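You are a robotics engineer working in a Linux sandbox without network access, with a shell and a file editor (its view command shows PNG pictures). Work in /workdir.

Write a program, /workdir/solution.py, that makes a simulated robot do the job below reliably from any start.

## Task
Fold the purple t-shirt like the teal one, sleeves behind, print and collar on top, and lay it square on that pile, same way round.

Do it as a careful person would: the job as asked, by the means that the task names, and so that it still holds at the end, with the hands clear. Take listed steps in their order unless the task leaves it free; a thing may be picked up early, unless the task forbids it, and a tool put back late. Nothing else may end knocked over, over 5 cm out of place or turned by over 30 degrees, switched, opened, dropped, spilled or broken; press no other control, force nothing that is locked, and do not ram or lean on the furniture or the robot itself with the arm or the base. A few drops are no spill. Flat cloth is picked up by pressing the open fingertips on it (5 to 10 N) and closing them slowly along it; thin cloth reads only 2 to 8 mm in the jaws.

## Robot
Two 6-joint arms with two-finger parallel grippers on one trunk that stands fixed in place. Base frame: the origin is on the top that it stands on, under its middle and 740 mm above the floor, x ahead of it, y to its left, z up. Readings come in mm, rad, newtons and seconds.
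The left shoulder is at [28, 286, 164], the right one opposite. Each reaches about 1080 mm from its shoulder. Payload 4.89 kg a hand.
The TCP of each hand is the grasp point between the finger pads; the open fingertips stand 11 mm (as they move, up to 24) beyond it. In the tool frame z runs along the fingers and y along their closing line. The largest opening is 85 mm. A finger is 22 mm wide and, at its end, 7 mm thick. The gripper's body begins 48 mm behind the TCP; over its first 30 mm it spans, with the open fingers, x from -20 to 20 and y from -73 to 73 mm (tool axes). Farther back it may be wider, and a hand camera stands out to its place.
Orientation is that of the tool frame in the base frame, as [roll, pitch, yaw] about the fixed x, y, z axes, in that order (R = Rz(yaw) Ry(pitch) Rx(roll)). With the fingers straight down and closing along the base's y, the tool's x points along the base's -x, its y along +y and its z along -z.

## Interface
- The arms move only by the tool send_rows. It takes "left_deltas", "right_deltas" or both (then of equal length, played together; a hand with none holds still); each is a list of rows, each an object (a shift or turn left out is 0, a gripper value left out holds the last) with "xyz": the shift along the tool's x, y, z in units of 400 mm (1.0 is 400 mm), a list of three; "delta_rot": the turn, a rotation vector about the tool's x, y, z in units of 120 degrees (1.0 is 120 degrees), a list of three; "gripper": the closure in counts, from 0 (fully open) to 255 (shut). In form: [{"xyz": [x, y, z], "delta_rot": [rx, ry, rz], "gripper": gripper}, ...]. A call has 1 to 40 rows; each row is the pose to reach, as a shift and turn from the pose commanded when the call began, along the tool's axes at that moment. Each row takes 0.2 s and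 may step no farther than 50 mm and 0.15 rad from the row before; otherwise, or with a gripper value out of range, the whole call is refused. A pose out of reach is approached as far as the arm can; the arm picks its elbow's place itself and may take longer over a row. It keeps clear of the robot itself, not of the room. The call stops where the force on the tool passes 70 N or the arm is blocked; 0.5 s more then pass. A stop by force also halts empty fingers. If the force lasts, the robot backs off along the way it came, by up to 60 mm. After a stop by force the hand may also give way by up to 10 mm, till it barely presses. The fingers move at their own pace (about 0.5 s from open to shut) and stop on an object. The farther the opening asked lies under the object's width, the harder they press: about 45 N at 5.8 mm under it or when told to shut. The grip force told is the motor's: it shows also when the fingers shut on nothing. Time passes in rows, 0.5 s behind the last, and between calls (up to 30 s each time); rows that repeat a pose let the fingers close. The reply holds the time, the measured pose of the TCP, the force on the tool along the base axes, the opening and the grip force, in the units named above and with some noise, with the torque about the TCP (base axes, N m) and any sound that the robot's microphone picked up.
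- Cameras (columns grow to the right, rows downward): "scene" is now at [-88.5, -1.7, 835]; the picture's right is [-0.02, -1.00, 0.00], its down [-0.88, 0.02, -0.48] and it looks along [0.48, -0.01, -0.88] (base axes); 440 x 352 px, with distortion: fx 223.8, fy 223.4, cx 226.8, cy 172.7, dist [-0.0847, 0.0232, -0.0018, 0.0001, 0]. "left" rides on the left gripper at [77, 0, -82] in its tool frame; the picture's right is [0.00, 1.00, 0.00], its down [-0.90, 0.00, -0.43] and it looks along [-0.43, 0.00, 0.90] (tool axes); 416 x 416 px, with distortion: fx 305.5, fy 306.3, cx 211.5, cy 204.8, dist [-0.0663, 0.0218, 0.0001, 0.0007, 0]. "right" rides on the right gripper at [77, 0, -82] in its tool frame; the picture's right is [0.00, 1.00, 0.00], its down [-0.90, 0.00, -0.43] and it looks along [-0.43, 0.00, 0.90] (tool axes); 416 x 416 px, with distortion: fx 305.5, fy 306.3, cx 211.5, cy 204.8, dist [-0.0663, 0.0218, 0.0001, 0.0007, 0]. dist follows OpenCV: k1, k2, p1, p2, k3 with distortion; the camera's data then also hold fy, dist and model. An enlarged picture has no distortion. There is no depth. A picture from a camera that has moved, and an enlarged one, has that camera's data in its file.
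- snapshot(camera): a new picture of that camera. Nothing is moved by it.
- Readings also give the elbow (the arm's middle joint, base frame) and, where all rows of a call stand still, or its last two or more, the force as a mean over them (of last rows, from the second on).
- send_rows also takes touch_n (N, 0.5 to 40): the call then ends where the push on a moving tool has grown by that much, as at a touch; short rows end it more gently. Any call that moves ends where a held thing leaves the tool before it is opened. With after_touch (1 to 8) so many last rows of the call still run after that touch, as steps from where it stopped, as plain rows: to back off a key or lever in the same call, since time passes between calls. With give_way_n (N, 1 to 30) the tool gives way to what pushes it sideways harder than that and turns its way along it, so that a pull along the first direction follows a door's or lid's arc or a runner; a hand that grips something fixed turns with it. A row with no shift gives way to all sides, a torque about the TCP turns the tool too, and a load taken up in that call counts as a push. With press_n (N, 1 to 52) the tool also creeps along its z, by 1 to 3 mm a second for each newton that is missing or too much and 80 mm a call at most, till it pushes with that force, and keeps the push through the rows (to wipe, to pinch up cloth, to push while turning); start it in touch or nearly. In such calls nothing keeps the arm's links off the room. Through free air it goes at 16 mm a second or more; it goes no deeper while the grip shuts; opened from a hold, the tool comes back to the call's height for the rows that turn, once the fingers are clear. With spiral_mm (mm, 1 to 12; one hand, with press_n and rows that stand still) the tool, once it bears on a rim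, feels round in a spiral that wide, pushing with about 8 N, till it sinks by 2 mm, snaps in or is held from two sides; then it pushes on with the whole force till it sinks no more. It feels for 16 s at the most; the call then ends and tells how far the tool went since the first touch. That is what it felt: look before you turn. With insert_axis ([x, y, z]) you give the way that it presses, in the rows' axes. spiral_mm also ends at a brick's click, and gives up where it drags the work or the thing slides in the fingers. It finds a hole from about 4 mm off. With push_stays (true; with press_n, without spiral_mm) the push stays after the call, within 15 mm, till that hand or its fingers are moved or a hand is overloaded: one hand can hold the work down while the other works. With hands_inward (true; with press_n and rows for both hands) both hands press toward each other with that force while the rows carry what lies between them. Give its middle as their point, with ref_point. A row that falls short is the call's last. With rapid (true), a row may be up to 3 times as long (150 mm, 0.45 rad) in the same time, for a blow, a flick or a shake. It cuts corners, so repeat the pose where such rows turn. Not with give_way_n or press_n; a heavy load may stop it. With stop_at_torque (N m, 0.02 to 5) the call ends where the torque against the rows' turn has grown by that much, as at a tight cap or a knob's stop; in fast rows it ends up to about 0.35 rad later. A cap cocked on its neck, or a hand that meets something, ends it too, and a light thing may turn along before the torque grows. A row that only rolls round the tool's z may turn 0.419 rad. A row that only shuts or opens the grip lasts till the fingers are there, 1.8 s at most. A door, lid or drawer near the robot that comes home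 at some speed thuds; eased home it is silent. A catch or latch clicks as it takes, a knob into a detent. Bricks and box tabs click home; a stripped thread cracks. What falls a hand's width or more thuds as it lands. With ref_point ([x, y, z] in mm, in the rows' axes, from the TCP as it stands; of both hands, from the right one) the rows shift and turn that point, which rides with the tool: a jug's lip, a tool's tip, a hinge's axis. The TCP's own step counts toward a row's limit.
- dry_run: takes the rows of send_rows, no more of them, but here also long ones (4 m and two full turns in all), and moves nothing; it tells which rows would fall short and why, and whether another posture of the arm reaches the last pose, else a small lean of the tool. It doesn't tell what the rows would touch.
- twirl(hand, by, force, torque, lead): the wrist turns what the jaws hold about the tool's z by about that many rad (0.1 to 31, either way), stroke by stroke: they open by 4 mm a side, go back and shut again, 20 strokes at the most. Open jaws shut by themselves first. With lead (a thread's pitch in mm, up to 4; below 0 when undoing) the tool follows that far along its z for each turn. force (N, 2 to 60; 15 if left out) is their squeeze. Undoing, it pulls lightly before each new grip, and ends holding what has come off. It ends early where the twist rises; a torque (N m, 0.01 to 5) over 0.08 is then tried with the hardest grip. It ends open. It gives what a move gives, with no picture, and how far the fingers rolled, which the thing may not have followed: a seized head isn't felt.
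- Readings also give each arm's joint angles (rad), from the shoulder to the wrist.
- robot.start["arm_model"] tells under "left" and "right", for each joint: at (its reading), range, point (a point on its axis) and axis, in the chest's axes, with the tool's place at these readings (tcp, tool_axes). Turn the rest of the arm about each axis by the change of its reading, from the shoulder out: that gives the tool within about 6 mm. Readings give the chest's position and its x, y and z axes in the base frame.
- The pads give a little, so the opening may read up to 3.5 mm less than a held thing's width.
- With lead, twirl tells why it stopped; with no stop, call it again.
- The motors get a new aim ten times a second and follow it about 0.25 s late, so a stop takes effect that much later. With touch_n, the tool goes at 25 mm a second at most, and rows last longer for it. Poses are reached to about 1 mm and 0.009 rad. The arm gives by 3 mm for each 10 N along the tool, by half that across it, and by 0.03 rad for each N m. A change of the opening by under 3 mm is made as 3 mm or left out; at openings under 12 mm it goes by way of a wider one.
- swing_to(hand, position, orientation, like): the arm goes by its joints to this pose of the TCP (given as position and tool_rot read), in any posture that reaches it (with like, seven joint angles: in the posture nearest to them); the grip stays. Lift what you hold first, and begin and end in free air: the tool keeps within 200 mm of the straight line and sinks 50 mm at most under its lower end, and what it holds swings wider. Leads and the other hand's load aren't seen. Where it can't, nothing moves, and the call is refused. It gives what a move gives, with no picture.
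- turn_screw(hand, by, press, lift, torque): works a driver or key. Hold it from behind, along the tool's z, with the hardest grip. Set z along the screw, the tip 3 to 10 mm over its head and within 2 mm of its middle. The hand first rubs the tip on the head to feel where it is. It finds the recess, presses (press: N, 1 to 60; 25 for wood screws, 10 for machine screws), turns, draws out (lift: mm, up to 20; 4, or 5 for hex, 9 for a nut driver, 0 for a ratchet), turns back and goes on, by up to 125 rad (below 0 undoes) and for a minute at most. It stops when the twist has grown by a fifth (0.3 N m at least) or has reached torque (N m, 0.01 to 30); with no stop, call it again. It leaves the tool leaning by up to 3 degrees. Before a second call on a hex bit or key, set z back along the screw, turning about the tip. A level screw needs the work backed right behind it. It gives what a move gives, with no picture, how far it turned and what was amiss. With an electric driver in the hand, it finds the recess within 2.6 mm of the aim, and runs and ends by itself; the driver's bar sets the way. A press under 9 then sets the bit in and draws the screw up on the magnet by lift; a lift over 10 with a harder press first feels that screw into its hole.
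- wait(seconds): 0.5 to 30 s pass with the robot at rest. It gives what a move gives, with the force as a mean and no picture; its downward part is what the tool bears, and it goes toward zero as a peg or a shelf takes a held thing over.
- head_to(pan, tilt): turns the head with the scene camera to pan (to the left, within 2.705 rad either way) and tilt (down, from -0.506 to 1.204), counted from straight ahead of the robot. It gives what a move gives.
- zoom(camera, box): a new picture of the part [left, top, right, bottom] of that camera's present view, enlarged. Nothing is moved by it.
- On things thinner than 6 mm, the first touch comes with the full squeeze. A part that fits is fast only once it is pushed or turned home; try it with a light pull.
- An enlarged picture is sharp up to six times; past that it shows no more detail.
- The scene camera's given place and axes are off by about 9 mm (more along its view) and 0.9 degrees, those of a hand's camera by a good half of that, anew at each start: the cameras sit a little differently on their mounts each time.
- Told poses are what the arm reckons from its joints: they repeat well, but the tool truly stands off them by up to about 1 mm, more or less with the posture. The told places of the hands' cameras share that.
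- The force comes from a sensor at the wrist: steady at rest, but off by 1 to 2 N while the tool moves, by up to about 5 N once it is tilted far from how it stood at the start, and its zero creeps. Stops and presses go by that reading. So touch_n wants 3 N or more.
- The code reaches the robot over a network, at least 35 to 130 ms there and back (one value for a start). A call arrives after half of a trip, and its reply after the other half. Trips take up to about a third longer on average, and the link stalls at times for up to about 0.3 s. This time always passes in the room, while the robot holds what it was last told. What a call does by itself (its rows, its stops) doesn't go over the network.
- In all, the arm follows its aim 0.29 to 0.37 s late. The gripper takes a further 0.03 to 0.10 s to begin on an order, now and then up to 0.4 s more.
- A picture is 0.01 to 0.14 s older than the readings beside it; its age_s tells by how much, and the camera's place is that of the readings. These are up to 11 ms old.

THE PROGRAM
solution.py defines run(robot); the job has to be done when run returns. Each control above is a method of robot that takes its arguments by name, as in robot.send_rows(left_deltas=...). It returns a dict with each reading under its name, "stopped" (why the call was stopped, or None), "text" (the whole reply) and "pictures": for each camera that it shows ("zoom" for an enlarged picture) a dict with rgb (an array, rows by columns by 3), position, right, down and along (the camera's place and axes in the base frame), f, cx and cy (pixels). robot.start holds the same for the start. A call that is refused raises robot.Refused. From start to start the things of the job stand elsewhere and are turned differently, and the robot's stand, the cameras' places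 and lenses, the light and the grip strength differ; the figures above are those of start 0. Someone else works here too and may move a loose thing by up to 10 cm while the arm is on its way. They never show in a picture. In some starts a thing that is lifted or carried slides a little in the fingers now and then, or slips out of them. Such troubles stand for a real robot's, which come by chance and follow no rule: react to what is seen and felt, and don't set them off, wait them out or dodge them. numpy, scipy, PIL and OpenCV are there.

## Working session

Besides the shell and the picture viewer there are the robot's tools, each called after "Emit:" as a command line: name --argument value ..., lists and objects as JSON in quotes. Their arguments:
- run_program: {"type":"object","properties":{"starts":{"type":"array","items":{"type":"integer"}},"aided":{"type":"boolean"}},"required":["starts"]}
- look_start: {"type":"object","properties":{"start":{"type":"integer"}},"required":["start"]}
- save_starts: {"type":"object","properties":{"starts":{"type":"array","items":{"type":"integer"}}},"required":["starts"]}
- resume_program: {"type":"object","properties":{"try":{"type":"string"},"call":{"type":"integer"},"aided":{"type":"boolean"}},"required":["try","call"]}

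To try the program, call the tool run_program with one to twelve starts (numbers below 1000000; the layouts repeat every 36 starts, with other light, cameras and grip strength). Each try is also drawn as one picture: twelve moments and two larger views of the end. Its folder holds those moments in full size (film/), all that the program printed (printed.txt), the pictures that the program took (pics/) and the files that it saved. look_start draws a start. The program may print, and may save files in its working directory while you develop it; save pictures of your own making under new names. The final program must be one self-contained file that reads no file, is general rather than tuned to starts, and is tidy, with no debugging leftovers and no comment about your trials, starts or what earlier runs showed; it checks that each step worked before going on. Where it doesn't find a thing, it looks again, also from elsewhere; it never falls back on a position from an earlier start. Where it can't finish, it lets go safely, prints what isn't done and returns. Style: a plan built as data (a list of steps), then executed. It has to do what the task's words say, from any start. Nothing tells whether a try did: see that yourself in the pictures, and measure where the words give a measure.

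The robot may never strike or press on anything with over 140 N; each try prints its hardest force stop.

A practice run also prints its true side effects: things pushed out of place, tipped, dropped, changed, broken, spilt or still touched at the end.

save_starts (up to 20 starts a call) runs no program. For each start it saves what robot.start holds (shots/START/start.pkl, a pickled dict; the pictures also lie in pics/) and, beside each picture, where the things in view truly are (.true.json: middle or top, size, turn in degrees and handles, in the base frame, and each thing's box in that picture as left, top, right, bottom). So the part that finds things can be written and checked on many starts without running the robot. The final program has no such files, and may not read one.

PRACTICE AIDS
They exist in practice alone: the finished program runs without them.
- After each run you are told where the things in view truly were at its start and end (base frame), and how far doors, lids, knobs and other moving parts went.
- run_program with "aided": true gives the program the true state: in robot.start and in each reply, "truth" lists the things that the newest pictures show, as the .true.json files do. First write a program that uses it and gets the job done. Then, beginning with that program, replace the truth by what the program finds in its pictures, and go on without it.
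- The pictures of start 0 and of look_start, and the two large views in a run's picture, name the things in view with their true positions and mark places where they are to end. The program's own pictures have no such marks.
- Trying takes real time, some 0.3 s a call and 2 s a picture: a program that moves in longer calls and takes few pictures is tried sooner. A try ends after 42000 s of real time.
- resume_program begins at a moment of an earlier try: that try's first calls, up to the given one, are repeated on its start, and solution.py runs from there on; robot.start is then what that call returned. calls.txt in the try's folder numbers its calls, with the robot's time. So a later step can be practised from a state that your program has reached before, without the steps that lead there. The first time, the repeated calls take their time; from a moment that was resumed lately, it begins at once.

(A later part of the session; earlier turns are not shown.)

```bash
cd /workdir && cat src/p/0_base.py src/p/1_find.py
```

```text
"""Fold the purple t-shirt like the teal one and lay it on that pile.

The shirt is spread in the air by its two sleeves, laid out, turned onto its face by the hem,
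folded (both sides, then the hem) and turned over onto the pile. Lengths are in mm and angles
in rad, in the base frame.
"""
import itertools
from collections import namedtuple
from contextlib import suppress

import cv2
import numpy as np
from scipy import ndimage
from scipy.optimize import least_squares
from scipy.spatial.transform import Rotation

HANDS = ("left", "right")
SIDE = {"left": 1, "right": -1}
OTHER = {"left": "right", "right": "left"}
UP = np.array([0.0, 0.0, 1.0])
QUARTER = np.pi / 2

# The robot.
ARM_BASE = {hand: np.array([60.0, 420.0 * SIDE[hand], 0.0]) for hand in HANDS}
POST_RADIUS = 55        # the camera post stands at the origin
SHOULDER_HEIGHT = 164
UPPER_ARM = 425
FOREARM = 392
WRIST_ASIDE = 134       # from the arm's plane to the wrist
WRIST_LINK = 100        # from the forearm's end to the wrist, in that plane
WRIST_BACK = 242        # from the TCP back to the wrist
WRIST_ROOM = 240        # the arm cannot bring its wrist nearer to its base than this
ELBOW_ROOM = 545        # an elbow stays within this y, for there may be a wall beside the table
FINGERTIPS = 24         # beyond the TCP
HAND_CAMERA = (77, 0, -82)
FULL_OPENING = 85
HEAD_TILT = 0.97

# The garments.
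BODY_WIDTH = 312
BODY_LENGTH = 436
CUFF_TO_HEM = 335       # along the body
HEM_CREASE = 208        # from the hem to where it is folded up
CLOTH_TOP = 5           # height of a shirt lying flat
PILE_TOP = 42


class Trouble(Exception):
    """A step did not work."""


class OutOfReach(Trouble):
    """The arms cannot do it that way; nothing was moved."""


# ---------------------------------------------------------------- geometry

def vec(x, y, z=0.0):
    return np.array([x, y, z], float)


def at(point, z):
    """The point, moved to height z."""
    return vec(point[0], point[1], z)


def toward(angle):
    return vec(np.cos(angle), np.sin(angle))


def bearing(vector):
    return float(np.arctan2(vector[1], vector[0]))


def length(vector):
    return float(np.linalg.norm(vector))


def unit(vector):
    return vector / length(vector)


def wrap(angle):
    return (angle + np.pi) % (2 * np.pi) - np.pi


def aim(heading, dip=QUARTER):
    """The tool pointing along heading and dip below level, its camera on the underside.

    The fingers close level and across the heading; a dip of a quarter turn is straight down.
    """
    fingers_down = Rotation.from_matrix(np.diag([-1.0, 1.0, -1.0]))
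    return Rotation.from_euler("yz", [dip - QUARTER, heading]) * fingers_down


def wrist_offset(hand, position, rotation):
    """From the arm's base to its wrist, seen from above."""
    return at(position - WRIST_BACK * rotation.apply(UP) - ARM_BASE[hand], 0)


def arm_way(hand, position, rotation):
    """The level way along the upright plane that the arm bends in."""
    offset = wrist_offset(hand, position, rotation)
    return toward(bearing(offset) + SIDE[hand] * np.arcsin(min(WRIST_ASIDE / length(offset), 1)))


def wrist_roll(hand, position, rotation):
    """The angle of the arm's last joint, which cannot pass half a turn."""
    link = np.cross(rotation.apply(UP), np.cross(UP, arm_way(hand, position, rotation)))
    return bearing(-rotation.inv().apply(link))


def elbow(hand, position, rotation):
    """Where the elbow stands, seen from above."""
    fingers, offset = rotation.apply(UP), wrist_offset(hand, position, rotation)
    ahead = arm_way(hand, position, rotation)
    pitch = np.arctan2(fingers @ ahead, -fingers[2])
    out = offset @ ahead - WRIST_LINK * np.cos(pitch)
    up = position[2] - WRIST_BACK * fingers[2] - WRIST_LINK * np.sin(pitch) - SHOULDER_HEIGHT
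    reach = np.hypot(out, up)
    bend = np.arccos(np.clip((UPPER_ARM ** 2 + reach ** 2 - FOREARM ** 2) / (2 * UPPER_ARM * reach), -1, 1))
    return ARM_BASE[hand] + UPPER_ARM * np.cos(np.arctan2(up, out) + bend) * ahead


def leaned(hand, position, rotation):
    """The rotation, leaned as far as the wrist and the elbow need."""
    for _ in range(60):
        way = wrist_offset(hand, position, rotation)
        if length(way) >= WRIST_ROOM:
            if abs(elbow(hand, position, rotation)[1]) <= ELBOW_ROOM:
                break
            way = unit(way) + vec(1.5, 0)
        rotation = Rotation.from_rotvec(0.015 * unit(np.cross(UP, way))) * rotation
    return rotation


class Frame:
    """Axes on the table: u runs across the shirt (to its left), v along it."""

    def __init__(self, origin, angle):
        self.origin, self.angle = at(origin, 0), angle
        self.v, self.u = toward(angle), toward(angle + QUARTER)

    def point(self, u, v, z=0.0):
        return self.origin + u * self.u + v * self.v + z * UP

    def local(self, points):
        """The u and the v of the points."""
        offset = np.asarray(points) - self.origin
        return offset @ self.u, offset @ self.v


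# ---------------------------------------------------------------- pictures

class View:
    """A picture with its camera, the mount's error (a turn and a shift) taken out."""

    def __init__(self, picture, error=np.zeros(6)):
        self.picture = picture
        self.origin = np.array(picture["position"]) + error[3:]
        axes = [picture["right"], picture["down"], picture["along"]]
        self.axes = Rotation.from_rotvec(error[:3]).apply(axes)

    def pixel(self, points):
        local = (np.asarray(points) - self.origin) @ self.axes.T
        flat = local[..., :2] / np.maximum(local[..., 2:], 1)
        picture = self.picture
        if "dist" in picture:
            r2 = np.minimum((flat ** 2).sum(-1, keepdims=True), 2)
            flat = flat * (1 + picture["dist"][0] * r2 + picture["dist"][1] * r2 ** 2)
        focal = picture["f"], picture.get("fy", picture["f"])
        return flat * focal + (picture["cx"], picture["cy"])

    def scale(self, point):
        """Pixels to the millimetre at that point."""
        return self.picture["f"] / ((point - self.origin) @ self.axes[2])

    def sample(self, image, points):
        """The image's values where a grid of points appears in it; zero outside."""
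        pixels = self.pixel(points).astype(np.float32)
        return cv2.remap(image.astype(np.float32), pixels[..., 0], pixels[..., 1], cv2.INTER_LINEAR)

    def tints(self):
        """Red and blue against green, which shadows hardly change, and the brightness (logs)."""
        logs = np.log(cv2.GaussianBlur(self.picture["rgb"].astype(np.float32), (0, 0), 0.8) + 6)
        return logs[..., 0] - logs[..., 1], logs[..., 2] - logs[..., 1], logs[..., 1]

    def colour(self, name):
        """Where the picture shows this colour. Wood, floor and greys have no magenta in them."""
        red, blue, _ = self.tints()
        magenta = 1.15 * red + blue
        if name == "purple":
            return (magenta > 0.3) & (blue > -0.06)
        if name == "teal":
            return (magenta < -0.29) & (blue > -0.16)
        return (magenta < -0.16) & (blue < -0.33)


def largest(mask):
    """The mask's largest piece, with its holes filled."""
    labels, count = ndimage.label(mask)
    if count == 0:
        return mask
    return ndimage.binary_fill_holes(labels == 1 + np.argmax(np.bincount(labels.ravel())[1:]))


def disc(radius):
    size = 2 * int(round(radius)) + 1
    return cv2.getStructuringElement(cv2.MORPH_ELLIPSE, (size, size))


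def morph(mask, operation, radius):
    return cv2.morphologyEx(mask.astype(np.uint8), operation, disc(radius)) > 0


def box_corners(low, high):
    return np.array([vec(x, y, z) for x in (low[0], high[0]) for y in (low[1], high[1])
                     for z in (low[2], high[2])])


def find_fingertips(picture, position, rotation):
    """The pixel at which the TCP of a shut gripper really appears, and how well it matched."""
    view = View(picture)
    red, blue, _ = view.tints()

    def outline(*parts):
        mask = np.zeros(red.shape, np.uint8)
        for low, high in parts:
            corners = view.pixel(position + rotation.apply(box_corners(low, high)))
            cv2.fillConvexPoly(mask, cv2.convexHull(corners.round().astype(np.int32)), 1)
        return mask > 0

    body = outline(((-6, -10, -70), (6, 10, -45)))
    grey = np.hypot(red - np.median(red[body]), blue - np.median(blue[body])) < 0.14
    fingers = outline(((-11, -7, -14), (11, 7, 24)), ((-11, -13, -30), (11, 13, 6)))
    around = outline(((-17, -21, -4), (17, 21, 34))) & ~fingers
    weights = fingers / fingers.sum() - around / around.sum()
    rows, columns = ndimage.find_objects((fingers | around).astype(int))[0]
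    scores = cv2.matchTemplate(grey.astype(np.float32), weights[rows, columns].astype(np.float32),
                               cv2.TM_CCORR)
    _, match, _, corner = cv2.minMaxLoc(scores)
    return view.pixel(position) + corner - (columns.start, rows.start), match


def mount_error(sightings):
    """The scene camera's error, from (picture, point, pixel) sightings of known points."""
    spread = np.array([0.012] * 3 + [7.0] * 3)

    def misfit(scaled):
        misses = [(View(picture, scaled * spread).pixel(point) - pixel) * 600 / picture["f"]
                  for picture, point, pixel in sightings]
        return np.concatenate(misses + [scaled])

    return least_squares(misfit, np.zeros(6), loss="soft_l1", f_scale=2).x * spread


# ---------------------------------------------------------------- things on the table

Pile = namedtuple("Pile", "frame width length")  # the frame's v points to the collar


def grid(xs, ys, z=0.0):
    return np.stack(np.broadcast_arrays(xs[:, None], ys[None, :], float(z)), -1)


class Outline:
    """The largest piece of a level plane that a mask in a picture covers."""

    CELL = 1.5
    GRID = grid(np.arange(-150, 780, CELL), np.arange(-560, 620, CELL))

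    def __init__(self, view, mask, height, name):
        self.view, self.height = view, height
        self.mask = largest(morph(self.lift(mask), cv2.MORPH_OPEN, 1))
        self.cells = self.GRID[self.mask]
        self.area = len(self.cells) * self.CELL ** 2
        if self.area < 8000:
            raise Trouble(f"the {name} is not in sight")
        rims, _ = cv2.findContours(self.mask.astype(np.uint8), cv2.RETR_EXTERNAL, cv2.CHAIN_APPROX_NONE)
        rim = max(rims, key=len)[:, 0]
        self.rim = self.GRID[rim[:, 1], rim[:, 0]]
        self.middle = self.cells.mean(0)

    def lift(self, image):
        """A mask of the picture, carried over to the plane."""
        return self.view.sample(image, self.GRID + self.height * UP) > 0.5

    def covers(self, points):
        index = ((np.asarray(points) - self.GRID[0, 0]) / self.CELL).round().astype(int)
        rows, columns = self.mask.shape
        return self.mask[index[..., 0].clip(0, rows - 1), index[..., 1].clip(0, columns - 1)]

    def box(self, angle):
        """The tightest box around it, as (frame, width, length), with v within 45 degrees of angle."""
        (x, y), _, turn = cv2.minAreaRect(self.rim[:, :2].astype(np.float32))
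        frame = Frame(vec(x, y), angle + wrap(4 * (np.radians(turn) - angle)) / 4)
        u, v = frame.local(self.rim)
        return frame, np.ptp(u), np.ptp(v)


def print_mask(view, place):
    """The pale print on the purple shirt, which is at about that place."""
    scale = view.scale(place)
    cloth = largest(morph(view.colour("purple"), cv2.MORPH_OPEN, 1)) & view.colour("purple")
    red, _, brightness = view.tints()
    weight = cv2.GaussianBlur(cloth.astype(np.float32), (0, 0), 15 * scale)
    around = cv2.GaussianBlur(cloth * brightness, (0, 0), 15 * scale) / np.maximum(weight, 1e-3)
    pale = morph(cloth, cv2.MORPH_CLOSE, 20 * scale) & ~cloth & (brightness > around + 0.5) & (red < 0.3)
    design = pale & largest(morph(pale, cv2.MORPH_DILATE, 5 * scale))
    return design & (design.sum() > 250 * scale ** 2)


def find_table_edge(view):
    """The x of the table's far edge: the sharpest change of colour that runs right across."""
    xs = np.arange(250.0, 760.0, 2.0)
    points = grid(xs, np.arange(-280.0, 281.0, 4.0))
    clothes = view.colour("purple") | view.colour("teal") | view.colour("yellow")
    hidden = morph(view.sample(clothes, points) > 0.5, cv2.MORPH_DILATE, 6)
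    colours = np.stack([view.sample(tint, points) for tint in view.tints()], -1) * (4, 4, 1)
    change = ndimage.gaussian_filter(colours, (2, 2, 0), order=(1, 0, 0)) * ~hidden[..., None]
    strength = np.linalg.norm(np.median(change, axis=1), axis=1)
    if strength.max() < 0.012:
        raise Trouble("the table's far edge is not in sight")
    return xs[strength.argmax()]


def find_pile(view):
    """The teal shirt. The yellow bud of its print points to the collar."""
    teal = Outline(view, view.colour("teal"), PILE_TOP - 8, "teal shirt")
    design = morph(teal.mask, cv2.MORPH_ERODE, 10) & ~teal.lift(view.colour("teal"))
    if design.sum() < 300:
        raise Trouble("the teal shirt's print is not in sight")
    points = teal.GRID[design]
    blue = view.sample(view.tints()[1], teal.GRID + PILE_TOP * UP)[design]
    bud = points[blue <= np.percentile(blue, 5)]
    return Pile(*teal.box(bearing(bud.mean(0) - points.mean(0))))


Corner = namedtuple("Corner", "point edge inward score")


def find_corners(outline):
    """The outline's square corners, the cleanest first. Cuffs and hems have such corners.

    Each comes with the way along its straighter edge and the way from that edge into the cloth.
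    """
    rim = outline.rim[::2]
    fits = []
    for index, point in enumerate(rim):
        around = np.roll(rim, -index, axis=0) - point
        sides = []
        for side in (around, np.roll(around[::-1], 1, axis=0)):
            far = np.linalg.norm(side, axis=1)
            near, whole = side[:np.argmax(far > 22) + 1], side[:np.argmax(far > 60) + 1]
            sides.append((unit(near[-1]), unit(whole[-1]), np.abs(np.cross(near, unit(near[-1]))[:, 2]).max(),
                          np.abs(np.cross(whole, unit(whole[-1]))[:, 2]).max()))
        long, short = sorted(sides, key=lambda side: side[3])
        angle = np.arccos(np.clip(long[0] @ short[0], -1, 1))
        if angle < 2.3 and outline.covers(point + 8 * unit(long[0] + short[0])):
            inward = np.cross(UP, long[1])
            fits.append(Corner(point, long[1], inward * np.sign(inward @ short[0]),
                               long[3] + short[2] + 8 * abs(angle - QUARTER)))
    corners = []
    for fit in sorted(fits, key=lambda corner: corner.score):
        if all(length(fit.point - corner.point) > 35 for corner in corners):
            corners.append(fit)
    return corners


def rank_corners(sightings):
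    """The first sighting's corners, the cleanest in all sightings first. A raised one shifts between them."""
    ranked = []
    for corner in sightings[0]:
        same = [other for corners in sightings for other in corners if length(other.point - corner.point) < 17]
        score = sum(min(other.score - 14, 0) for other in same)
        ranked.append(min(same, key=lambda other: other.score)._replace(point=corner.point, score=score))
    return sorted(ranked, key=lambda corner: corner.score)
```

```bash
cd /workdir && cat src/p/2_shape.py src/p/3_rig.py src/p/4_moves.py
```

```text
Body = namedtuple("Body", "frame corners edges")


def rim_span(outline, frame, stations):
    """The lowest and highest u of the outline at each of these v."""
    u, v = frame.local(outline.rim)
    near = np.abs(v - np.asarray(stations)[:, None]) < 4
    if not near.any(axis=1).all():
        raise Trouble("the shirt does not lie spread out")
    return np.where(near, u, np.inf).min(axis=1), np.where(near, u, -np.inf).max(axis=1)


def find_body(outline, angle, reach, sides=(1, -1)):
    """The lower body of a shirt that runs roughly along angle from its hem, for at least reach.

    The frame starts in the middle of the hem; the corners are those at +u and at -u.
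    The middle line is taken from the given sides, the ones that are not folded in.
    """
    frame = Frame(outline.middle, angle)
    stations = np.arange(30.0, reach, 10.0)
    for _ in range(2):
        u, v = frame.local(outline.rim)
        corners = {side: outline.rim[np.argmax(side * u - v)] for side in (1, -1)}
        frame = Frame((corners[1] + corners[-1]) / 2, frame.angle)
        edges = dict(zip((-1, 1), rim_span(outline, frame, stations)))
        middles = np.mean([edges[side] - side * BODY_WIDTH / 2 for side in sides], axis=0)
        slope, offset = np.polyfit(stations, middles, 1)
        frame = Frame(frame.point(offset, 0), frame.angle + np.arctan(slope))
    return Body(frame, corners, dict(zip((-1, 1), rim_span(outline, frame, stations))))


def find_cuff(outline, frame, side):
    """The u and v of a place just inside the middle of the cuff on that side, however the sleeve lies."""
    u, v = frame.local(outline.cells)
    out = np.where((v > 225) & (v < 390), side * u, 0)
    sleeve = out > max(BODY_WIDTH / 2 + 4, out.max() - 45)
    if sleeve.sum() < 60:
        raise Trouble("a sleeve is hidden under the shirt")
    middle = v[sleeve].mean() - 5
    return side * (out[np.abs(v - middle) < 8].max() - 12), middle


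def fold_line(outline, angle):
    """A frame on the folded end of a shirt whose collar lies roughly along angle from there."""
    frame = Frame(outline.middle, angle)
    u, v = frame.local(outline.rim)
    end = (np.abs(u) < 65) & (v < 0)
    if end.sum() < 20:
        raise Trouble("the shirt has no folded end")
    slope, offset = np.polyfit(u[end], v[end], 1)
    return Frame(frame.point(0, offset), angle - np.arctan(slope))


def find_halved_body(outline, angle, sides=(1, -1)):
    """As find_body, for a shirt whose hem is folded up. The frame starts where the hem lay before."""
    frame = fold_line(outline, angle)
    edges = dict(zip((-1, 1), rim_span(outline, frame, (14, 18, 22))))
    middle = np.mean([edges[side] - side * BODY_WIDTH / 2 for side in sides])
    return Body(Frame(frame.point(middle, -HEM_CREASE), frame.angle), None,
                {side: edges[side] - middle for side in edges})


def find_packet(outline, angle):
    """A frame along the packet's middle line from its folded end, and the slope of that end in it."""
    end = fold_line(outline, angle)
    stations = np.arange(25.0, 180.0, 10.0)
    slope, offset = np.polyfit(stations, np.mean(rim_span(outline, end, stations), axis=0), 1)
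    return Frame(end.point(offset, 0), end.angle + np.arctan(slope)), slope


# ---------------------------------------------------------------- the hanging shirt

Sight = namedtuple("Sight", "origin lowest print_area print_height")
PLAIN_PRINT = 700  # square millimetres of print that show where it faces the camera


def sight_hanging(view, centre, half_width, half_height):
    """The cloth's lowest corner and its print, as seen on an upright plane through centre."""
    across = unit(np.cross(UP, centre - view.origin))
    plane = (centre + np.arange(-half_height, half_height, 1.5)[:, None, None] * UP
             + np.arange(-half_width, half_width, 1.5)[None, :, None] * across)
    cloth = largest(morph(view.sample(view.colour("purple"), plane) > 0.5, cv2.MORPH_OPEN, 2))
    if not cloth.any():
        raise Trouble("the hanging shirt is not in sight")
    points = plane[cloth]
    corner = points[(np.linalg.norm(points - points[0], axis=1) < 45) & (points[:, 2] < points[0, 2] + 25)]
    design = plane[view.sample(print_mask(view, centre), plane) > 0.5]
    return Sight(view.origin, at(corner.mean(0), points[0, 2]), len(design) * 1.5 ** 2,
                 design[:, 2].mean() if len(design) else np.nan)


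def triangulate(sights):
    """Where the lines of sight to the lowest corner meet."""
    rays = [unit(sight.lowest - sight.origin) for sight in sights]
    across = [np.eye(3) - np.outer(ray, ray) for ray in rays]
    across = [matrix + 0.004 * np.eye(3) for matrix in across]
    return np.linalg.solve(sum(across), sum(matrix @ sight.lowest for matrix, sight in zip(across, sights)))

# ---------------------------------------------------------------- the robot

PARKED = {hand: (vec(560, 170 * SIDE[hand], 380), aim(-1.0 * SIDE[hand])) for hand in HANDS}
ASIDE = {hand: (vec(400, 470 * SIDE[hand], 380), aim(0)) for hand in HANDS}
HANDS_APART = 105
EMPTY = 0.8  # the jaws read less than this with no cloth in them


class Rig:
    """Moves the hands through waypoints, each a dict of hand: (position, rotation or None)."""

    def __init__(self, robot):
        self.robot, self.reply = robot, robot.start
        self.pose = {hand: self.measured(hand) for hand in HANDS}
        self.wish = {hand: self.pose[hand][1] for hand in HANDS}
        self.holding = set()
        self.head = None
        self.error = np.zeros(6)

    def measured(self, hand):
        return (np.array(self.reply[hand + "_position"], float),
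                Rotation.from_euler("xyz", self.reply[hand + "_tool_rot"]))

    def position(self, hand):
        return self.pose[hand][0]

    def width(self, hand):
        return self.reply[hand + "_width"]

    def rows(self, waypoints, step, turn=0.145):
        """The waypoints cut into rows, and the rotations last asked for."""
        hands = [hand for hand in HANDS if any(hand in waypoint for waypoint in waypoints)]
        rows, wish = [{hand: self.pose[hand] for hand in hands}], dict(self.wish)
        for waypoint in waypoints:
            start, goal = rows[-1], dict(rows[-1])
            for hand, (position, rotation) in waypoint.items():
                wish[hand] = wish[hand] if rotation is None else rotation
                goal[hand] = position, leaned(hand, position, wish[hand])
            count = 1
            while True:
                part = [start] + [{hand: between(hand, start[hand], goal[hand], (k + 1) / count)
                                   for hand in hands} for k in range(count)]
                excess = max(max(length(b[hand][0] - a[hand][0]) / step,
                                 (a[hand][1].inv() * b[hand][1]).magnitude() / turn)
                             for a, b in zip(part, part[1:]) for hand in hands)
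                if excess <= 1:
                    break
                if count > 200:
                    raise OutOfReach("the way leads over an arm's base")
                count = max(count + 1, int(count * excess))
            rows += part[1:]
        gaps = [hand_gap({**self.pose, **row}) for row in rows]
        if min(gaps) < min(HANDS_APART, gaps[0] - 5):
            raise OutOfReach("the hands would meet")
        return rows[1:], wish

    def deltas(self, rows, openings=()):
        """The rows as the robot takes them; openings are for the first rows, None for no change."""
        calls = {}
        for hand in rows[0]:
            position, rotation = self.pose[hand]
            deltas = [{"xyz": (rotation.inv().apply(row[hand][0] - position) / 400).tolist(),
                       "delta_rot": ((rotation.inv() * row[hand][1]).as_rotvec() / np.radians(120)).tolist()}
                      for row in rows]
            for delta, opening in zip(deltas, openings):
                if opening is not None:
                    delta["gripper"] = int(round(255 * (1 - opening / FULL_OPENING)))
            calls[hand + "_deltas"] = deltas
        return calls

    def send(self, rows, openings=(), must_arrive=True, **options):
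        """Plays the rows and checks that the hands still hold what they held, and arrived."""
        for first in range(0, len(rows), 40):
            part = rows[first:first + 40]
            self.reply = self.robot.send_rows(**self.deltas(part, openings[first:]), **options)
            misses = []
            for hand, (position, rotation) in part[-1].items():
                reached = self.measured(hand)
                misses.append(length(reached[0] - position))
                turned = (reached[1].inv() * rotation).magnitude() > 0.03
                lost = options or self.reply["stopped"] or misses[-1] > 3 or turned
                self.pose[hand] = reached if lost else (position, rotation)
            slipped = {hand for hand in self.holding if self.width(hand) < EMPTY}
            self.holding -= slipped
            if slipped:
                raise Trouble(f"the cloth slipped out of the {' and the '.join(slipped)} hand")
            if must_arrive and (self.reply["stopped"] or max(misses) > 12):
                raise Trouble(f"a move fell short ({self.reply['stopped'] or 'out of reach'})")

    def move(self, *waypoints, step=48, opening=None, rest=0):
        rows, wish = self.rows(waypoints, step)
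        try:
            self.send(rows + rows[-1:] * rest, [opening])
        except Trouble:
            wish = {hand: self.pose[hand][1] for hand in HANDS}
            raise
        finally:
            self.wish = wish

    def touch_down(self, waypoint):
        """Lowers the hands to the waypoint, or gently onto what they meet."""
        rows, self.wish = self.rows([waypoint], step=20)
        self.send(rows, must_arrive=False, touch_n=8)
        if any(self.position(hand)[2] > position[2] + 28 for hand, (position, _) in waypoint.items()):
            raise Trouble("something is in the fingers' way")

    def reaches(self, *waypoints):
        try:
            rows, _ = self.rows(waypoints, step=80, turn=0.3)
        except OutOfReach:
            return False
        keep = np.unique(np.linspace(0, len(rows) - 1, 40).round().astype(int))
        return "short" not in self.robot.dry_run(**self.deltas([rows[k] for k in keep]))["text"]

    def shut(self, hands, openings, **options):
        """Shuts the fingers by way of these openings and checks that there is cloth in them."""
        self.send([{hand: self.pose[hand] for hand in hands}] * len(openings), openings, False, **options)
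        self.holding |= {hand for hand in hands if self.width(hand) >= EMPTY}
        if not self.holding.issuperset(hands):
            raise Trouble("the fingers shut on nothing")

    def pinch(self, hands, opening):
        """Picks up flat cloth: presses the open fingertips on it and closes them slowly."""
        self.shut(hands, [None, None] + list(np.linspace(opening, 0, 5)[1:]), press_n=7)

    def release(self, hands, opening, shift=20 * UP):
        """Opens the fingers, shifts them off the cloth and lifts them clear."""
        self.holding -= set(hands)
        rows, _ = self.rows([{hand: (self.position(hand) + way, None) for hand in hands}
                             for way in (0, shift, shift + 70 * UP)], step=45)
        self.send(rows, [opening], must_arrive=False)

    def park(self, **poses):
        """Takes both hands out of the scene camera's view of the table, one by one if need be."""
        poses = {**PARKED, **poses}
        for hands in (HANDS, HANDS[:1], HANDS[1:], HANDS[:1]):
            hands = [hand for hand in hands if length(self.position(hand) - poses[hand][0]) > 10]
            if hands:
                with suppress(Trouble):
                    self.move({hand: (at(self.position(hand), max(self.position(hand)[2], 160)), None) for hand in hands},
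                              {hand: poses[hand] for hand in hands})

    def zoom(self, points):
        """An enlarged picture of the scene camera that shows these points."""
        pixels = View(self.head).pixel(points)
        size = self.head["rgb"].shape[1::-1]
        box = np.concatenate([np.clip(pixels.min(0), 0, size), np.clip(pixels.max(0) + 1, 0, size)])
        return self.robot.zoom(camera="scene", box=[int(side) for side in box])["pictures"]["zoom"]

    def look(self, low, high):
        """The scene camera's view of the box between these corners."""
        return View(self.zoom(box_corners(low, high)), self.error)

    def hand_view(self, hand):
        return View(self.robot.snapshot(camera=hand)["pictures"][hand])


def hand_gap(poses):
    """How near the two hands' axes come, from the fingertips to the wrists."""
    left, right = (poses[hand][0] + np.linspace(FINGERTIPS, -WRIST_BACK, 8)[:, None] * poses[hand][1].apply(UP)
                   for hand in HANDS)
    return np.linalg.norm(left[:, None] - right, axis=-1).min()


def between(hand, start, goal, share):
    """The pose that lies this share of the way from start to goal, the way round that the wrist can turn."""
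    position = start[0] + share * (goal[0] - start[0])
    turn = (start[1].inv() * goal[1]).as_rotvec()
    roll = wrist_roll(hand, *goal) - wrist_roll(hand, *start)
    if abs(turn[2] + roll) > np.pi and length(turn) > 0.1:
        turn -= 2 * np.pi * unit(turn)
    return position, leaned(hand, position, start[1] * Rotation.from_rotvec(share * turn))


# ---------------------------------------------------------------- ways of handling cloth

LEVEL = Rotation.identity()


def grip_options(hand, point, closing):
    """(awkwardness, rotation) for each way to pinch at point with the fingers closing along closing."""
    options = []
    outward = unit(at(point - ARM_BASE[hand], 0))
    for heading in (closing + QUARTER, closing - QUARTER):
        for tilt in (0, 0.13, -0.13, 0.26, -0.26, 0.39, -0.39, 0.52, -0.52):
            rotation = aim(heading, QUARTER + tilt)
            if length(wrist_offset(hand, point - FINGERTIPS * rotation.apply(UP), rotation)) > WRIST_ROOM - 8:
                options.append((4 * abs(tilt) - 0.8 * toward(heading) @ outward, rotation))
    return options


def tipped(way, tilt, turn=0.0):
    """A turn about the vertical, then a tilt that puts the wrist ahead of the fingers along way."""
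    return Rotation.from_rotvec(tilt * unit(np.cross(UP, way))) * Rotation.from_euler("z", turn)


class Hold:
    """Cloth in the fingers. Its paths list ({hand: place of the fingertips}, rotation since the pinch)."""

    def __init__(self, rig, rotations):
        self.rig, self.rotations = rig, rotations
        self.hands = list(rotations)

    def waypoints(self, path):
        waypoints = []
        for places, change in path:
            waypoints.append({})
            for hand, place in places.items():
                rotation = change * self.rotations[hand]
                fingers = leaned(hand, place - FINGERTIPS * rotation.apply(UP), rotation).apply(UP)
                corner = 11 * length(fingers[:2]) * UP
                waypoints[-1][hand] = place - FINGERTIPS * fingers + corner, rotation
        return waypoints

    def follow(self, path, **options):
        self.rig.move(*self.waypoints(path), **options)

    def slip_off(self, path, opening, rise=14):
        """Opens a little at the path's end and draws the fingers off, so that the cloth's edge falls flat."""
        self.rig.release(self.hands, opening, way_off(path, rise))


def way_off(path, rise=14):
    """The shift that takes the fingers off the cloth at the path's end."""
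    return 55 * at(path[-1][1].apply(UP), 0) + rise * UP


def pick_up(rig, grips, opening, paths):
    """Pinches at grips, {hand: (point, closing direction)}, in a way that can follow one of the paths.

    The paths come in the order of preference; the hold is returned with the index of its path.
    """
    points = {hand: point for hand, (point, _) in grips.items()}
    approach = [({hand: point + rise * UP for hand, point in points.items()}, LEVEL) for rise in (90, 42, 0)]
    choices = itertools.product(range(len(paths)), *(grip_options(hand, *grip) for hand, grip in grips.items()))
    for index, *options in sorted(choices, key=lambda choice: 0.8 * choice[0] + sum(o[0] for o in choice[1:]))[:300]:
        hold = Hold(rig, {hand: option[1] for hand, option in zip(grips, options)})
        path = approach + paths[index]
        leaving = {hand: place + way_off(path) + 70 * UP for hand, place in path[-1][0].items()}, path[-1][1]
        if rig.reaches(*hold.waypoints(path + [leaving])):
            hold.follow(approach[:-1], opening=opening)
            rig.touch_down(*hold.waypoints(approach[-1:]))
            rig.pinch(hold.hands, opening)
            return hold, index
    raise OutOfReach("the hands cannot get at the cloth")


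def fold_path(starts, ends, tilt, rise=0.7):
    """Carries each hand over in an arc that is a little flatter than the cloth would allow."""
    way = sum(ends.values()) - sum(starts.values())
    path = []
    for share in np.linspace(0, 1, 9)[1:]:
        path.append(({hand: start + (ends[hand] - start) * (1 - np.cos(np.pi * share)) / 2
                      + UP * rise * np.sin(np.pi * share) * length(ends[hand] - start) / 2
                      for hand, start in starts.items()}, tipped(way, tilt * share)))
    return path


def trailing_curve(hanging, drag):
    """(distance still to go, height) for laying down hanging cloth so that it trails.

    Along a parabola the cloth settles with no slack; the drag on top of that pulls it smooth.
    """
    return [(hanging * share ** 2 + drag * share, hanging * share)
            for share in (1.06, 0.98, 0.88, 0.75, 0.6, 0.45, 0.3, 0.15, 0)]


def off_pile(pile, points):
    """How far the points lie outside the pile, seen from above."""
    u, v = pile.frame.local(points)
    u, v = np.abs(u) - pile.width / 2, np.abs(v) - pile.length / 2
    return np.hypot(np.maximum(u, 0), np.maximum(v, 0)) + np.minimum(np.maximum(u, v), 0)


def choose_site(edge, pile, hem_first):
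    """Where the shirt can lie flat, face down: a frame from the middle of its hem to its collar."""
    half = [(0, 0), (75, 0), (152, 0), (152, 70), (152, 140), (152, 210), (152, 270), (190, 240),
            (215, 280), (232, 305), (190, 365), (132, 395), (52, 430)]
    shape = np.array(half + [(-u, v) for u, v in half[1:]] + [(0, 100), (0, 200), (0, 300)], float)
    if hem_first:
        shape[:, 1] = np.maximum(shape[:, 1], 2 * HEM_CREASE - shape[:, 1])
    natural = 0.0 if pile.frame.v[0] < 0 else np.pi
    origins = grid(np.arange(-120.0, edge - 50, 8), np.arange(-240.0, 241, 8)).reshape(-1, 1, 3)
    best = None
    for angle in natural + np.radians(np.arange(-24, 25, 4) / (3 if hem_first else 1)):
        points = origins + shape[:, :1] * toward(angle + QUARTER) + shape[:, 1:] * toward(angle)
        crowding = [(points[..., 0] - edge + 15, 4 if hem_first else 1), (55 - off_pile(pile, points), 3),
                    (np.abs(points[..., 1]) - 400, 2), (POST_RADIUS + 45 - np.linalg.norm(points, axis=-1), 30)]
        crowding += [((175 if hem_first else 215) - np.linalg.norm(points - base, axis=-1), 10) for base in ARM_BASE.values()]
        cost = sum(weight * np.maximum(depth, 0).sum(1) for depth, weight in crowding)
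        cost += 200 * abs(angle - natural) + 0.1 * np.linalg.norm(points.mean(1) - vec(390, 0), axis=-1)
        if best is None or cost.min() < best[0]:
            best = cost.min(), Frame(origins[cost.argmin(), 0], angle)
    return best[1]
```

```bash
cd /workdir && cat src/p/5_steps.py src/p/6_plan.py
```

```text
# ---------------------------------------------------------------- the steps

PACKET_WIDTH = 186
PACKET_LENGTH = 228
STACK_OFF = 28, 14
SIDE_GAP = 66  # from the packet's middle line to each hand


class Job:
    """What is known of the table, and the steps that work on it."""

    def __init__(self, robot):
        self.rig = Rig(robot)
        self.edge = self.pile = self.site = None
        self.hem_first = False
        self.side = {}       # for each hand, the sign of the site's u on its side
        self.holder = None   # the hand that the shirt hangs from
        self.spin = 0.0      # how far that hand is turned
        self.cuff = None     # where to pick the shirt up, if that is known
        self.outline = self.body = self.hold = None
        self.face_up = False
        self.tries = 0       # how often the present step has failed

    # ---- looking

    def look_at_pile(self):
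        view = self.rig.look(vec(-100, -560), vec(self.edge, 560))
        rough = Outline(view, view.colour("teal"), PILE_TOP, "teal shirt")
        return find_pile(self.rig.look(rough.cells.min(0) - 50, rough.cells.max(0) + 50))

    def follow_pile(self):
        """Takes note of where the pile is now, if all of it can be seen."""
        with suppress(Trouble):
            pile = self.look_at_pile()
            if abs(pile.width - self.pile.width) < 10 and abs(pile.length - self.pile.length) < 10:
                self.pile = pile

    def look_at_shirt(self, height=CLOTH_TOP):
        """Clears the view and finds the shirt's outline."""
        self.rig.park()
        view = self.rig.look(vec(0, -520), vec(self.edge + 40, 520))
        rough = Outline(view, view.colour("purple"), height, "purple shirt")
        view = self.rig.look(rough.cells.min(0) - 30, rough.cells.max(0) + 30)
        self.outline = Outline(view, view.colour("purple"), height, "purple shirt")
        return self.outline

    def calibrate(self):
        """Finds how the scene camera sits on its mount, by showing it the fingertips."""
        rig = self.rig
        rig.robot.head_to(pan=0.0, tilt=HEAD_TILT)
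        rig.head = rig.robot.snapshot(camera="scene")["pictures"]["scene"]
        sightings = []
        for x, y, heading in ((430, 200, QUARTER), (220, 130, 2.2)):
            rig.move({hand: (vec(x, y * SIDE[hand], 170 + 30 * self.tries), aim(-heading * SIDE[hand], 0.8))
                      for hand in HANDS}, opening=0, rest=1)
            for hand in HANDS:
                position, rotation = rig.measured(hand)
                picture = rig.zoom(box_corners(position - 70, position + 70))
                pixel, match = find_fingertips(picture, position, rotation)
                if match > 0.6:
                    sightings.append((picture, position, pixel))
        if len(sightings) < 3:
            raise Trouble("the scene camera does not show the fingertips")
        rig.error = mount_error(sightings)

    def survey(self):
        self.rig.park()
        self.edge = find_table_edge(self.rig.look(vec(240, -300), vec(770, 300)))
        self.pile = self.look_at_pile()
        self.hem_first = self.edge < 475
        self.site = choose_site(self.edge, self.pile, self.hem_first)
        self.side = {hand: SIDE[hand] * int(np.sign(self.site.u[1])) for hand in HANDS}
        self.holder = min(HANDS, key=self.side.get)

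    # ---- spreading the shirt

    def hanging_pose(self, hand, spin=0.0):
        return vec(min(370, self.edge - 110), 60 * SIDE[hand], 620), aim(SIDE[hand] * (spin - 0.35))

    def watching_pose(self, hand, heading):
        """The free hand's pose for looking at the hanging shirt's lower end."""
        heading *= -SIDE[hand]
        camera = self.hanging_pose(OTHER[hand])[0] - 330 * toward(heading) - 330 * UP
        return camera - aim(heading, 0.55).apply(HAND_CAMERA), aim(heading, 0.55)

    def find_grips(self):
        """Places to pick the shirt up by, cuffs first, as (point, closing direction)."""
        rig, hand = self.rig, self.holder
        outline = self.look_at_shirt(3)
        sightings = [find_corners(outline)]
        for shift in (50, -50):
            above = vec(max(outline.middle[0] - 23, 170), np.clip(outline.middle[1] + shift * SIDE[hand], -200, 200), 370)
            rig.move({hand: (above, aim(0)), OTHER[hand]: ASIDE[OTHER[hand]]},
                     opening=FULL_OPENING, rest=1)
            with suppress(Trouble):
                view = rig.hand_view(hand)
                sightings.append(find_corners(Outline(view, view.colour("purple"), 3, "purple shirt")))
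        corners = rank_corners(sightings)
        if self.cuff is not None:
            corners.sort(key=lambda corner: length(corner.point - self.cuff))
        grips = []
        for corner in corners:
            point = corner.point + 38 * corner.edge + (6 + 4 * self.tries) * corner.inward
            if off_pile(self.pile, point) > 0:
                point = self.off_the_pile(point, corner.inward, 33)
            grips.append((point, bearing(corner.inward)))
        return [(at(point, 3 if off_pile(self.pile, point) > 0 else PILE_TOP + 15), closing)
                for point, closing in grips + [(outline.middle, QUARTER)]
                if point[0] < self.edge - 20 and not -20 < off_pile(self.pile, point) < 33]

    def hang_up(self):
        """Lifts the shirt by one place, so that it hangs free."""
        rig, hand = self.rig, self.holder
        for point, closing in self.find_grips():
            with suppress(OutOfReach):
                lifting = [({hand: at(point, 220)}, LEVEL)]
                hold, _ = pick_up(rig, {hand: (point, closing)}, 45, [lifting])
                break
        else:
            raise Trouble("the hand cannot get at the shirt")
        self.cuff = None
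        rig.move(*hold.waypoints(lifting), {hand: self.hanging_pose(hand)})

    def look_round(self, spin):
        """Spins the hanging shirt and gives the free hand's sights of it, from its side round to the front."""
        rig, holder, taker = self.rig, self.holder, OTHER[self.holder]
        self.spin = np.clip(spin, -3.1, 2.7)
        sights = []
        for heading in (1.6, 2.05, 2.5):
            rig.move({holder: self.hanging_pose(holder, self.spin), taker: self.watching_pose(taker, heading)},
                     opening=None, rest=1 if sights else 9)
            sights.append(sight_hanging(rig.hand_view(taker), rig.position(holder) - 350 * UP, 200, 250))
        return sights

    def face_print(self):
        """Spins the hanging shirt till its print faces the free hand, unless a fold hides it."""
        for spin in (0.0, -3.0, -1.5, 1.5):
            sights = self.look_round(spin)
            areas = [sight.print_area for sight in sights]
            if max(areas) > 0 and np.median(areas) < PLAIN_PRINT:
                sights = self.look_round(spin + 0.7 * np.sign(areas[0] - areas[2]))
            plain = [sight for sight in sights if sight.print_area > PLAIN_PRINT]
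            if len(plain) > 1:
                return plain
        return sights

    def take_lowest(self, sights):
        """The free hand takes the lowest corner that it has seen. Whether it got it."""
        rig, hand = self.rig, OTHER[self.holder]
        grip, tip = rig.position(self.holder), triangulate(sights)
        if length(at(tip - grip, 0)) > 130 or tip[2] < 50:
            return False
        heading = -SIDE[hand] * np.clip(-SIDE[hand] * bearing(grip - tip), 1.6, 2.35)
        rotation = aim(heading, np.interp(tip[2], (70, 140), (0.85, 0.55)))
        rig.move({hand: (tip + 25 * UP - 90 * toward(heading), rotation)}, opening=76, rest=1)
        with suppress(Trouble):
            tip = triangulate(sights + 2 * [sight_hanging(rig.hand_view(hand), tip + 10 * UP, 30, 50)])
        rig.move({hand: (tip + 25 * UP, rotation)}, step=35)
        with suppress(Trouble):
            rig.shut([hand], [0])
            return True
        rig.move({hand: (tip + 25 * UP - 120 * toward(heading), rotation)}, opening=FULL_OPENING, rest=8)
        return False

    def take_sleeves(self):
        """Takes the lowest corner under the print. If the shirt hangs by a sleeve, that is the other one."""
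        sights = self.face_print()
        for _ in range(4):
            if self.take_lowest(sights):
                return
            sights = self.look_round(self.spin - np.copysign(0.5, self.spin))
        raise Trouble("the free hand did not get the lowest corner")

    def lay_out(self):
        """Stretches the shirt between its sleeves and lays it out so that its hem lies flat."""
        rig, holder, taker = self.rig, self.holder, OTHER[self.holder]
        span = length(rig.position(holder) - rig.position(taker)) - 5
        away = self.site.v[0] > 0
        hem = vec(min(self.edge - 65, 470) if away else 270, np.clip(self.site.point(0, 200)[1], -70, 70))
        to_pile = vec(0, np.sign(self.pile.frame.origin[1]))
        flank = hem + BODY_WIDTH / 2 * to_pile - 80 * self.site.v
        frame = Frame(hem + self.off_the_pile(flank, -to_pile, 0) - flank, 0.0 if away else np.pi)
        nearest = 175 + max(abs(frame.origin[1]) - 70, 0)
        rotations = {holder: self.hanging_pose(holder, np.clip(self.spin, -2.1, 2.0))[1], taker: aim(-SIDE[taker] * QUARTER, 1.4)}
        laying = []
        for ahead, height in trailing_curve(CUFF_TO_HEM, 70):
            centre = frame.point(0, ahead - 290, FINGERTIPS + max(height, 55))
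            centre[0] = max(centre[0], nearest)
            half = frame.u * (span / 2 if height > 120 else 195)
            laying.append({hand: (centre + self.side[hand] * half, rotations[hand]) for hand in HANDS})
        middle = (rig.position(holder) + rig.position(taker)) / 2
        start = (laying[0][holder][0] + laying[0][taker][0]) / 2
        waypoints = []
        for share in (1 / 3, 2 / 3):
            half = 0.45 * span * (self.side[taker] * frame.u * np.sin(share * QUARTER) - UP * np.cos(share * QUARTER))
            centre = middle + share * (start - middle)
            turning = between(taker, rig.pose[taker], (centre + half, rotations[taker]), share)[1]
            waypoints.append({holder: (centre - half, rotations[holder]), taker: (centre + half, turning)})
        rig.move(*waypoints, laying[0], rest=3)
        rig.move(*laying[1:], step=40)
        rig.release(HANDS, 50)

    def check_hem(self):
        """Held by a sleeve and a corner of the hem, the shirt trails its other sleeve instead, by that corner."""
        outline = self.look_at_shirt()
        angle = np.pi if self.site.v[0] > 0 else 0.0
        with suppress(Trouble):
            body = self.body = find_body(outline, angle, 70)
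            widths = np.append(body.edges[1] - body.edges[-1], length(body.corners[1] - body.corners[-1]))
            if np.abs(widths - BODY_WIDTH + 6).max() < 32 and body.frame.local(outline.rim)[1].min() > -28:
                return
        self.cuff = outline.rim[np.argmin(outline.rim @ toward(angle))]
        self.holder = "left" if self.cuff[1] > outline.middle[1] else "right"
        raise Trouble("the hem does not lie flat")

    def turn_over(self):
        """Lifts the shirt by the corners of its hem and lays it on its face, on the site.

        Where the table is too shallow for all of it, the hem is not let go but folded up at once.
        """
        self.follow_pile()
        site = self.site = choose_site(self.edge, self.pile, self.hem_first)
        corners = self.body.corners
        frame = Frame(self.body.frame.origin, bearing(corners[1] - corners[-1]) - QUARTER)
        grips = {hand: (self.off_the_pile(at(corners[-side], 4) + (10 + 4 * self.tries) * frame.v + 14 * side * frame.u,
                                          side * frame.u, 24), frame.angle)
                 for hand, side in self.side.items()}
        gap = length(grips["left"][0] - grips["right"][0]) + 8
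        turn = Rotation.from_euler("z", wrap(site.angle + np.pi - frame.angle))

        def across(v, z, tilt=0.0):
            middle = site.point(0, v, z)
            middle[0] = max(middle[0], 85)
            return {hand: middle + side * gap / 2 * site.u for hand, side in self.side.items()}, tipped(site.v, tilt) * turn

        def folding(collar):
            crease, end = collar - PACKET_LENGTH, collar - 46
            curve = [(crease, 185), (crease + 70, 150), (crease + 130, 90), (end - 10, 40), (end, 14)]
            return [across(v, z, 0.1 * k) for k, (v, z) in enumerate(curve, 1)]

        hem = site.local(frame.origin)[1]
        lifting = [across(hem - 50, 170), across(hem - 90, 330), across(hem - 60, 460)]
        if self.hem_first:
            back = np.clip(site.point(0, HEM_CREASE)[0] - 85, 0, 90)
            curve = [(480, 445), (400, 410), (310, 350), (240, 280), (HEM_CREASE - back + 20, 215),
                     (HEM_CREASE - back, 8 + np.sqrt(190 ** 2 - back ** 2))]
        else:
            curve = [(22 + ahead, 8 + height) for ahead, height in trailing_curve(BODY_LENGTH - 26, 60)]
        laying = [across(v, z) for v, z in curve]
        hold, _ = pick_up(self.rig, grips, 36, [lifting + laying + (folding(BODY_LENGTH) if self.hem_first else [])])
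        hold.follow(lifting + laying[:1], rest=3)
        hold.follow(laying[1:], step=40)
        self.face_up = False
        if self.hem_first:
            view = self.rig.look(site.point(0, 200) - vec(0, 270), site.point(0, 490) + vec(0, 270))
            upper = Outline(view, view.colour("purple"), CLOTH_TOP, "purple shirt")
            self.face_up = print_mask(view, upper.middle).any()
            u, v = site.local(upper.rim)
            path = folding(v[np.abs(u) < 75].max(initial=BODY_LENGTH - 60))
            hold.follow(path, step=40)
            hold.slip_off(path, 24)
        else:
            self.rig.release(HANDS, 32)

    def look_at_body(self, sides=(1, -1)):
        outline = self.look_at_shirt()
        if self.hem_first:
            self.body = find_halved_body(outline, self.site.angle, sides)
        else:
            self.body = find_body(outline, self.site.angle, 200, sides)
        return outline, self.body

    def check_spread(self):
        self.cuff = self.site.point(205 * self.side[self.holder], 285)
        outline, body = self.look_at_body()
        if self.face_up or print_mask(outline.view, outline.middle).any():
            self.holder = OTHER[self.holder]
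            raise Trouble("the shirt lies face up, so the hands have to swap sleeves")
        if np.abs(body.edges[1] - body.edges[-1] - BODY_WIDTH).max() > 30:
            raise Trouble("the shirt does not lie spread out")
        for hand, side in self.side.items():
            self.holder, self.cuff = OTHER[hand], body.frame.point(-205 * side, 285)
            find_cuff(outline, body.frame, side)
        self.cuff = None

    # ---- folding

    def off_the_pile(self, point, way, room):
        """The point, moved along way till the fingers have that much room beside the pile."""
        for _ in range(10):
            if off_pile(self.pile, point) < room:
                point = point + 4 * way
        return point

    def carry_over(self, choices, opening):
        """Makes a fold in the first way that is in reach. Each gives its hands (start, end, closing direction)."""
        for folds in choices:
            starts, ends = ({hand: fold[k] for hand, fold in folds.items()} for k in (0, 1))
            paths = [fold_path(starts, ends, tilt) for tilt in (0.5, 0.25, 0.0)]
            with suppress(OutOfReach):
                hold, index = pick_up(self.rig, {hand: (fold[0], fold[2]) for hand, fold in folds.items()}, opening, paths)
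                break
        else:
            raise Trouble("the hands cannot get at the cloth")
        hold.follow(paths[index])
        hold.slip_off(paths[index], 24)

    def fold_side(self, hand, height):
        """Folds the side by that hand onto the back, by the cuff and the hem's corner."""
        side, frame = self.side[hand], self.body.frame
        self.follow_pile()

        def mirrored(u, v, crease, shift, z):
            start = self.off_the_pile(frame.point(u - 5 * side * self.tries, v, 4), -side * frame.u, 45)
            return start, frame.point(2 * side * crease - frame.local(start)[0], v + shift, z), frame.angle + QUARTER

        u, v = find_cuff(self.outline, frame, side)
        sleeve = mirrored(u, v, 91 + 0.22 * (side * u - 193), -8, height)
        if self.hem_first:
            self.carry_over([{hand: sleeve}, {OTHER[hand]: sleeve}], 32)
        else:
            corner = mirrored(side * (BODY_WIDTH / 2 - 13), frame.local(self.body.corners[side])[1] + 15, 90, 0, 10)
            near, far = sorted((corner, sleeve), key=lambda fold: fold[0][0])
            self.carry_over([{hand: near, OTHER[hand]: far}, {hand: far, OTHER[hand]: near}], 32)

    def fold_left(self):
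        self.fold_side("left", 14 + 4 * self.hem_first)

    def check_left(self):
        side = self.side["left"]
        outline, body = self.look_at_body((-side,))
        if (side * body.edges[side]).min() < 62 or (side * body.frame.local(outline.rim)[0]).max() > 122:
            raise Trouble("the left side is not folded in")

    def fold_right(self):
        self.fold_side("right", 22 + 6 * self.hem_first)

    def check_strip(self):
        self.body = find_body(self.look_at_shirt(8), self.site.angle, 330)
        widths = self.body.edges[1] - self.body.edges[-1]
        if widths.min() < 135 or np.ptp(self.body.frame.local(self.outline.rim)[0]) > PACKET_WIDTH + 32:
            raise Trouble("the sides are not folded in")

    def fold_hem(self):
        """Folds the hem up over the shoulders. Picking the packet up will draw it back a little."""
        frame = self.body.frame
        top = min(frame.local(self.outline.rim)[1].max(), BODY_LENGTH + 15)
        if frame.point(0, top)[0] > self.edge - 10:
            top = BODY_LENGTH + 4
        self.carry_over([{hand: (frame.point(side * SIDE_GAP, frame.local(self.body.corners[side])[1] + 10 + 4 * self.tries, 7),
                                frame.point(side * SIDE_GAP, top - 22, 20), frame.angle)
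                         for hand, side in self.side.items()}], 40)

    def check_packet(self):
        _, width, depth = self.look_at_shirt(12).box(self.site.angle)
        if abs(width - PACKET_WIDTH - 5) > 30 or abs(depth - PACKET_LENGTH) > 40:
            raise Trouble("the shirt is not folded to the size of the pile")

    def stack(self):
        """Lifts the packet by its fold and lays it on the pile, which turns the print up."""
        frame, slope = find_packet(self.outline, self.site.angle)
        hanging = PACKET_LENGTH - 25

        def path(spots, tilt):
            """The hands hold the fold at these u. Where it is askew, they keep the middle line straight."""
            pile = self.pile.frame
            change = tipped(-pile.v, tilt, wrap(pile.angle + np.pi - frame.angle))
            steps = [({hand: frame.point(u, v, z - slope * u) for hand, u in spots.items()}, LEVEL)
                     for v, z in ((50, 130), (110, hanging + 115))]
            for ahead, height in [(hanging + 45, hanging + 50)] + trailing_curve(hanging, 25)[1:]:
                askew = slope * (pile.v - min(height / hanging, 1) * (pile.v + UP))
                steps.append(({hand: pile.point(-u, 25 - PACKET_LENGTH / 2 + ahead, PILE_TOP + 12 + height) + u * askew
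                               for hand, u in spots.items()}, change))
            return steps

        tilts = 0.6, 0.3, 0.0
        for spots in ({hand: side * SIDE_GAP for hand, side in self.side.items()}, {"left": 0}, {"right": 0}):
            grips = {hand: (frame.point(u, 11 + slope * u, 12), frame.angle) for hand, u in spots.items()}
            with suppress(OutOfReach):
                hold, index = pick_up(self.rig, grips, 46, [path(spots, tilt) for tilt in tilts])
                break
        else:
            raise Trouble("the hands cannot take the packet to the pile")
        hold.follow(path(spots, tilts[index])[:2], rest=1)
        self.follow_pile()
        laying = path(spots, tilts[index])[2:]
        hold.follow(laying[:1], step=40, rest=3)
        hold.follow(laying[1:], step=30)
        hold.slip_off(laying, *STACK_OFF)

    def check_pile(self):
        outline = self.look_at_shirt(PILE_TOP + 20)
        u, v = self.pile.frame.local(outline.rim)
        misses = np.array([u.max(), -u.min(), v.max(), -v.min()]) - np.repeat([PACKET_WIDTH, PACKET_LENGTH], 2) / 2
        if np.abs(misses).max() > 32:
            raise Trouble("the shirt does not lie square on the pile")
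        if not print_mask(outline.view, outline.middle).any():
            raise Trouble("the print does not show on top")

    def let_go(self):
        """Lays down whatever the hands hold, over the table, and leaves them open and clear of it."""
        rig, hands = self.rig, sorted(self.rig.holding)
        if hands:
            middle = np.mean([rig.position(hand) for hand in hands], axis=0)
            if middle[2] > 70:
                with suppress(Trouble):
                    shift = at(self.site.point(0, 260) - middle, 0)
                    rig.move({hand: (rig.position(hand) + shift, None) for hand in hands})
                with suppress(Trouble):
                    rig.move({hand: (at(rig.position(hand), 100), None) for hand in hands})
        low = [hand for hand in HANDS if hand in hands or rig.position(hand)[2] < 160]
        if low:
            rig.release(low, 40)


# ---------------------------------------------------------------- the plan

# When a step fails, the plan goes on from back_to. Some steps are left out if the hem is folded first.
Step = namedtuple("Step", "name action back_to hem_last", defaults=[False])

SETBACKS = 10
PLAN = [
    Step("calibrate the scene camera", Job.calibrate, Job.calibrate),
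    Step("find the pile and room to fold", Job.survey, Job.calibrate),
    Step("hang the shirt from one hand", Job.hang_up, Job.hang_up),
    Step("take it by both sleeves", Job.take_sleeves, Job.hang_up),
    Step("lay it out", Job.lay_out, Job.hang_up),
    Step("see the hem lie flat", Job.check_hem, Job.hang_up),
    Step("turn it onto its face", Job.turn_over, Job.check_hem),
    Step("see it lie spread", Job.check_spread, Job.hang_up),
    Step("fold in the left side", Job.fold_left, Job.check_spread),
    Step("see the left side folded", Job.check_left, Job.hang_up),
    Step("fold in the right side", Job.fold_right, Job.check_left),
    Step("see both sides folded", Job.check_strip, Job.hang_up, hem_last=True),
    Step("fold up the hem", Job.fold_hem, Job.check_strip, hem_last=True),
    Step("see the packet's size", Job.check_packet, Job.hang_up),
    Step("lay it on the pile", Job.stack, Job.check_packet),
    Step("see it lie square, print up", Job.check_pile, Job.hang_up),
]


def run(robot):
    job = Job(robot)
    actions = [step.action for step in PLAN]
    index, failures = 0, []
    while index < len(PLAN):
        step = PLAN[index]
        job.tries = min(failures.count(step), 3)
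        try:
            if not (step.hem_last and job.hem_first):
                step.action(job)
            index += 1
        except (Trouble, robot.Refused) as trouble:
            print(f"Could not {step.name}: {trouble}.")
            with suppress(Trouble, robot.Refused):
                job.let_go()
            failures.append(step)
            if len(failures) > SETBACKS:
                print("Not done: " + "; ".join(step.name for step in PLAN[index:]) + ".")
                return
            index = actions.index(step.back_to)
    print("The purple t-shirt lies folded on the pile.")
```

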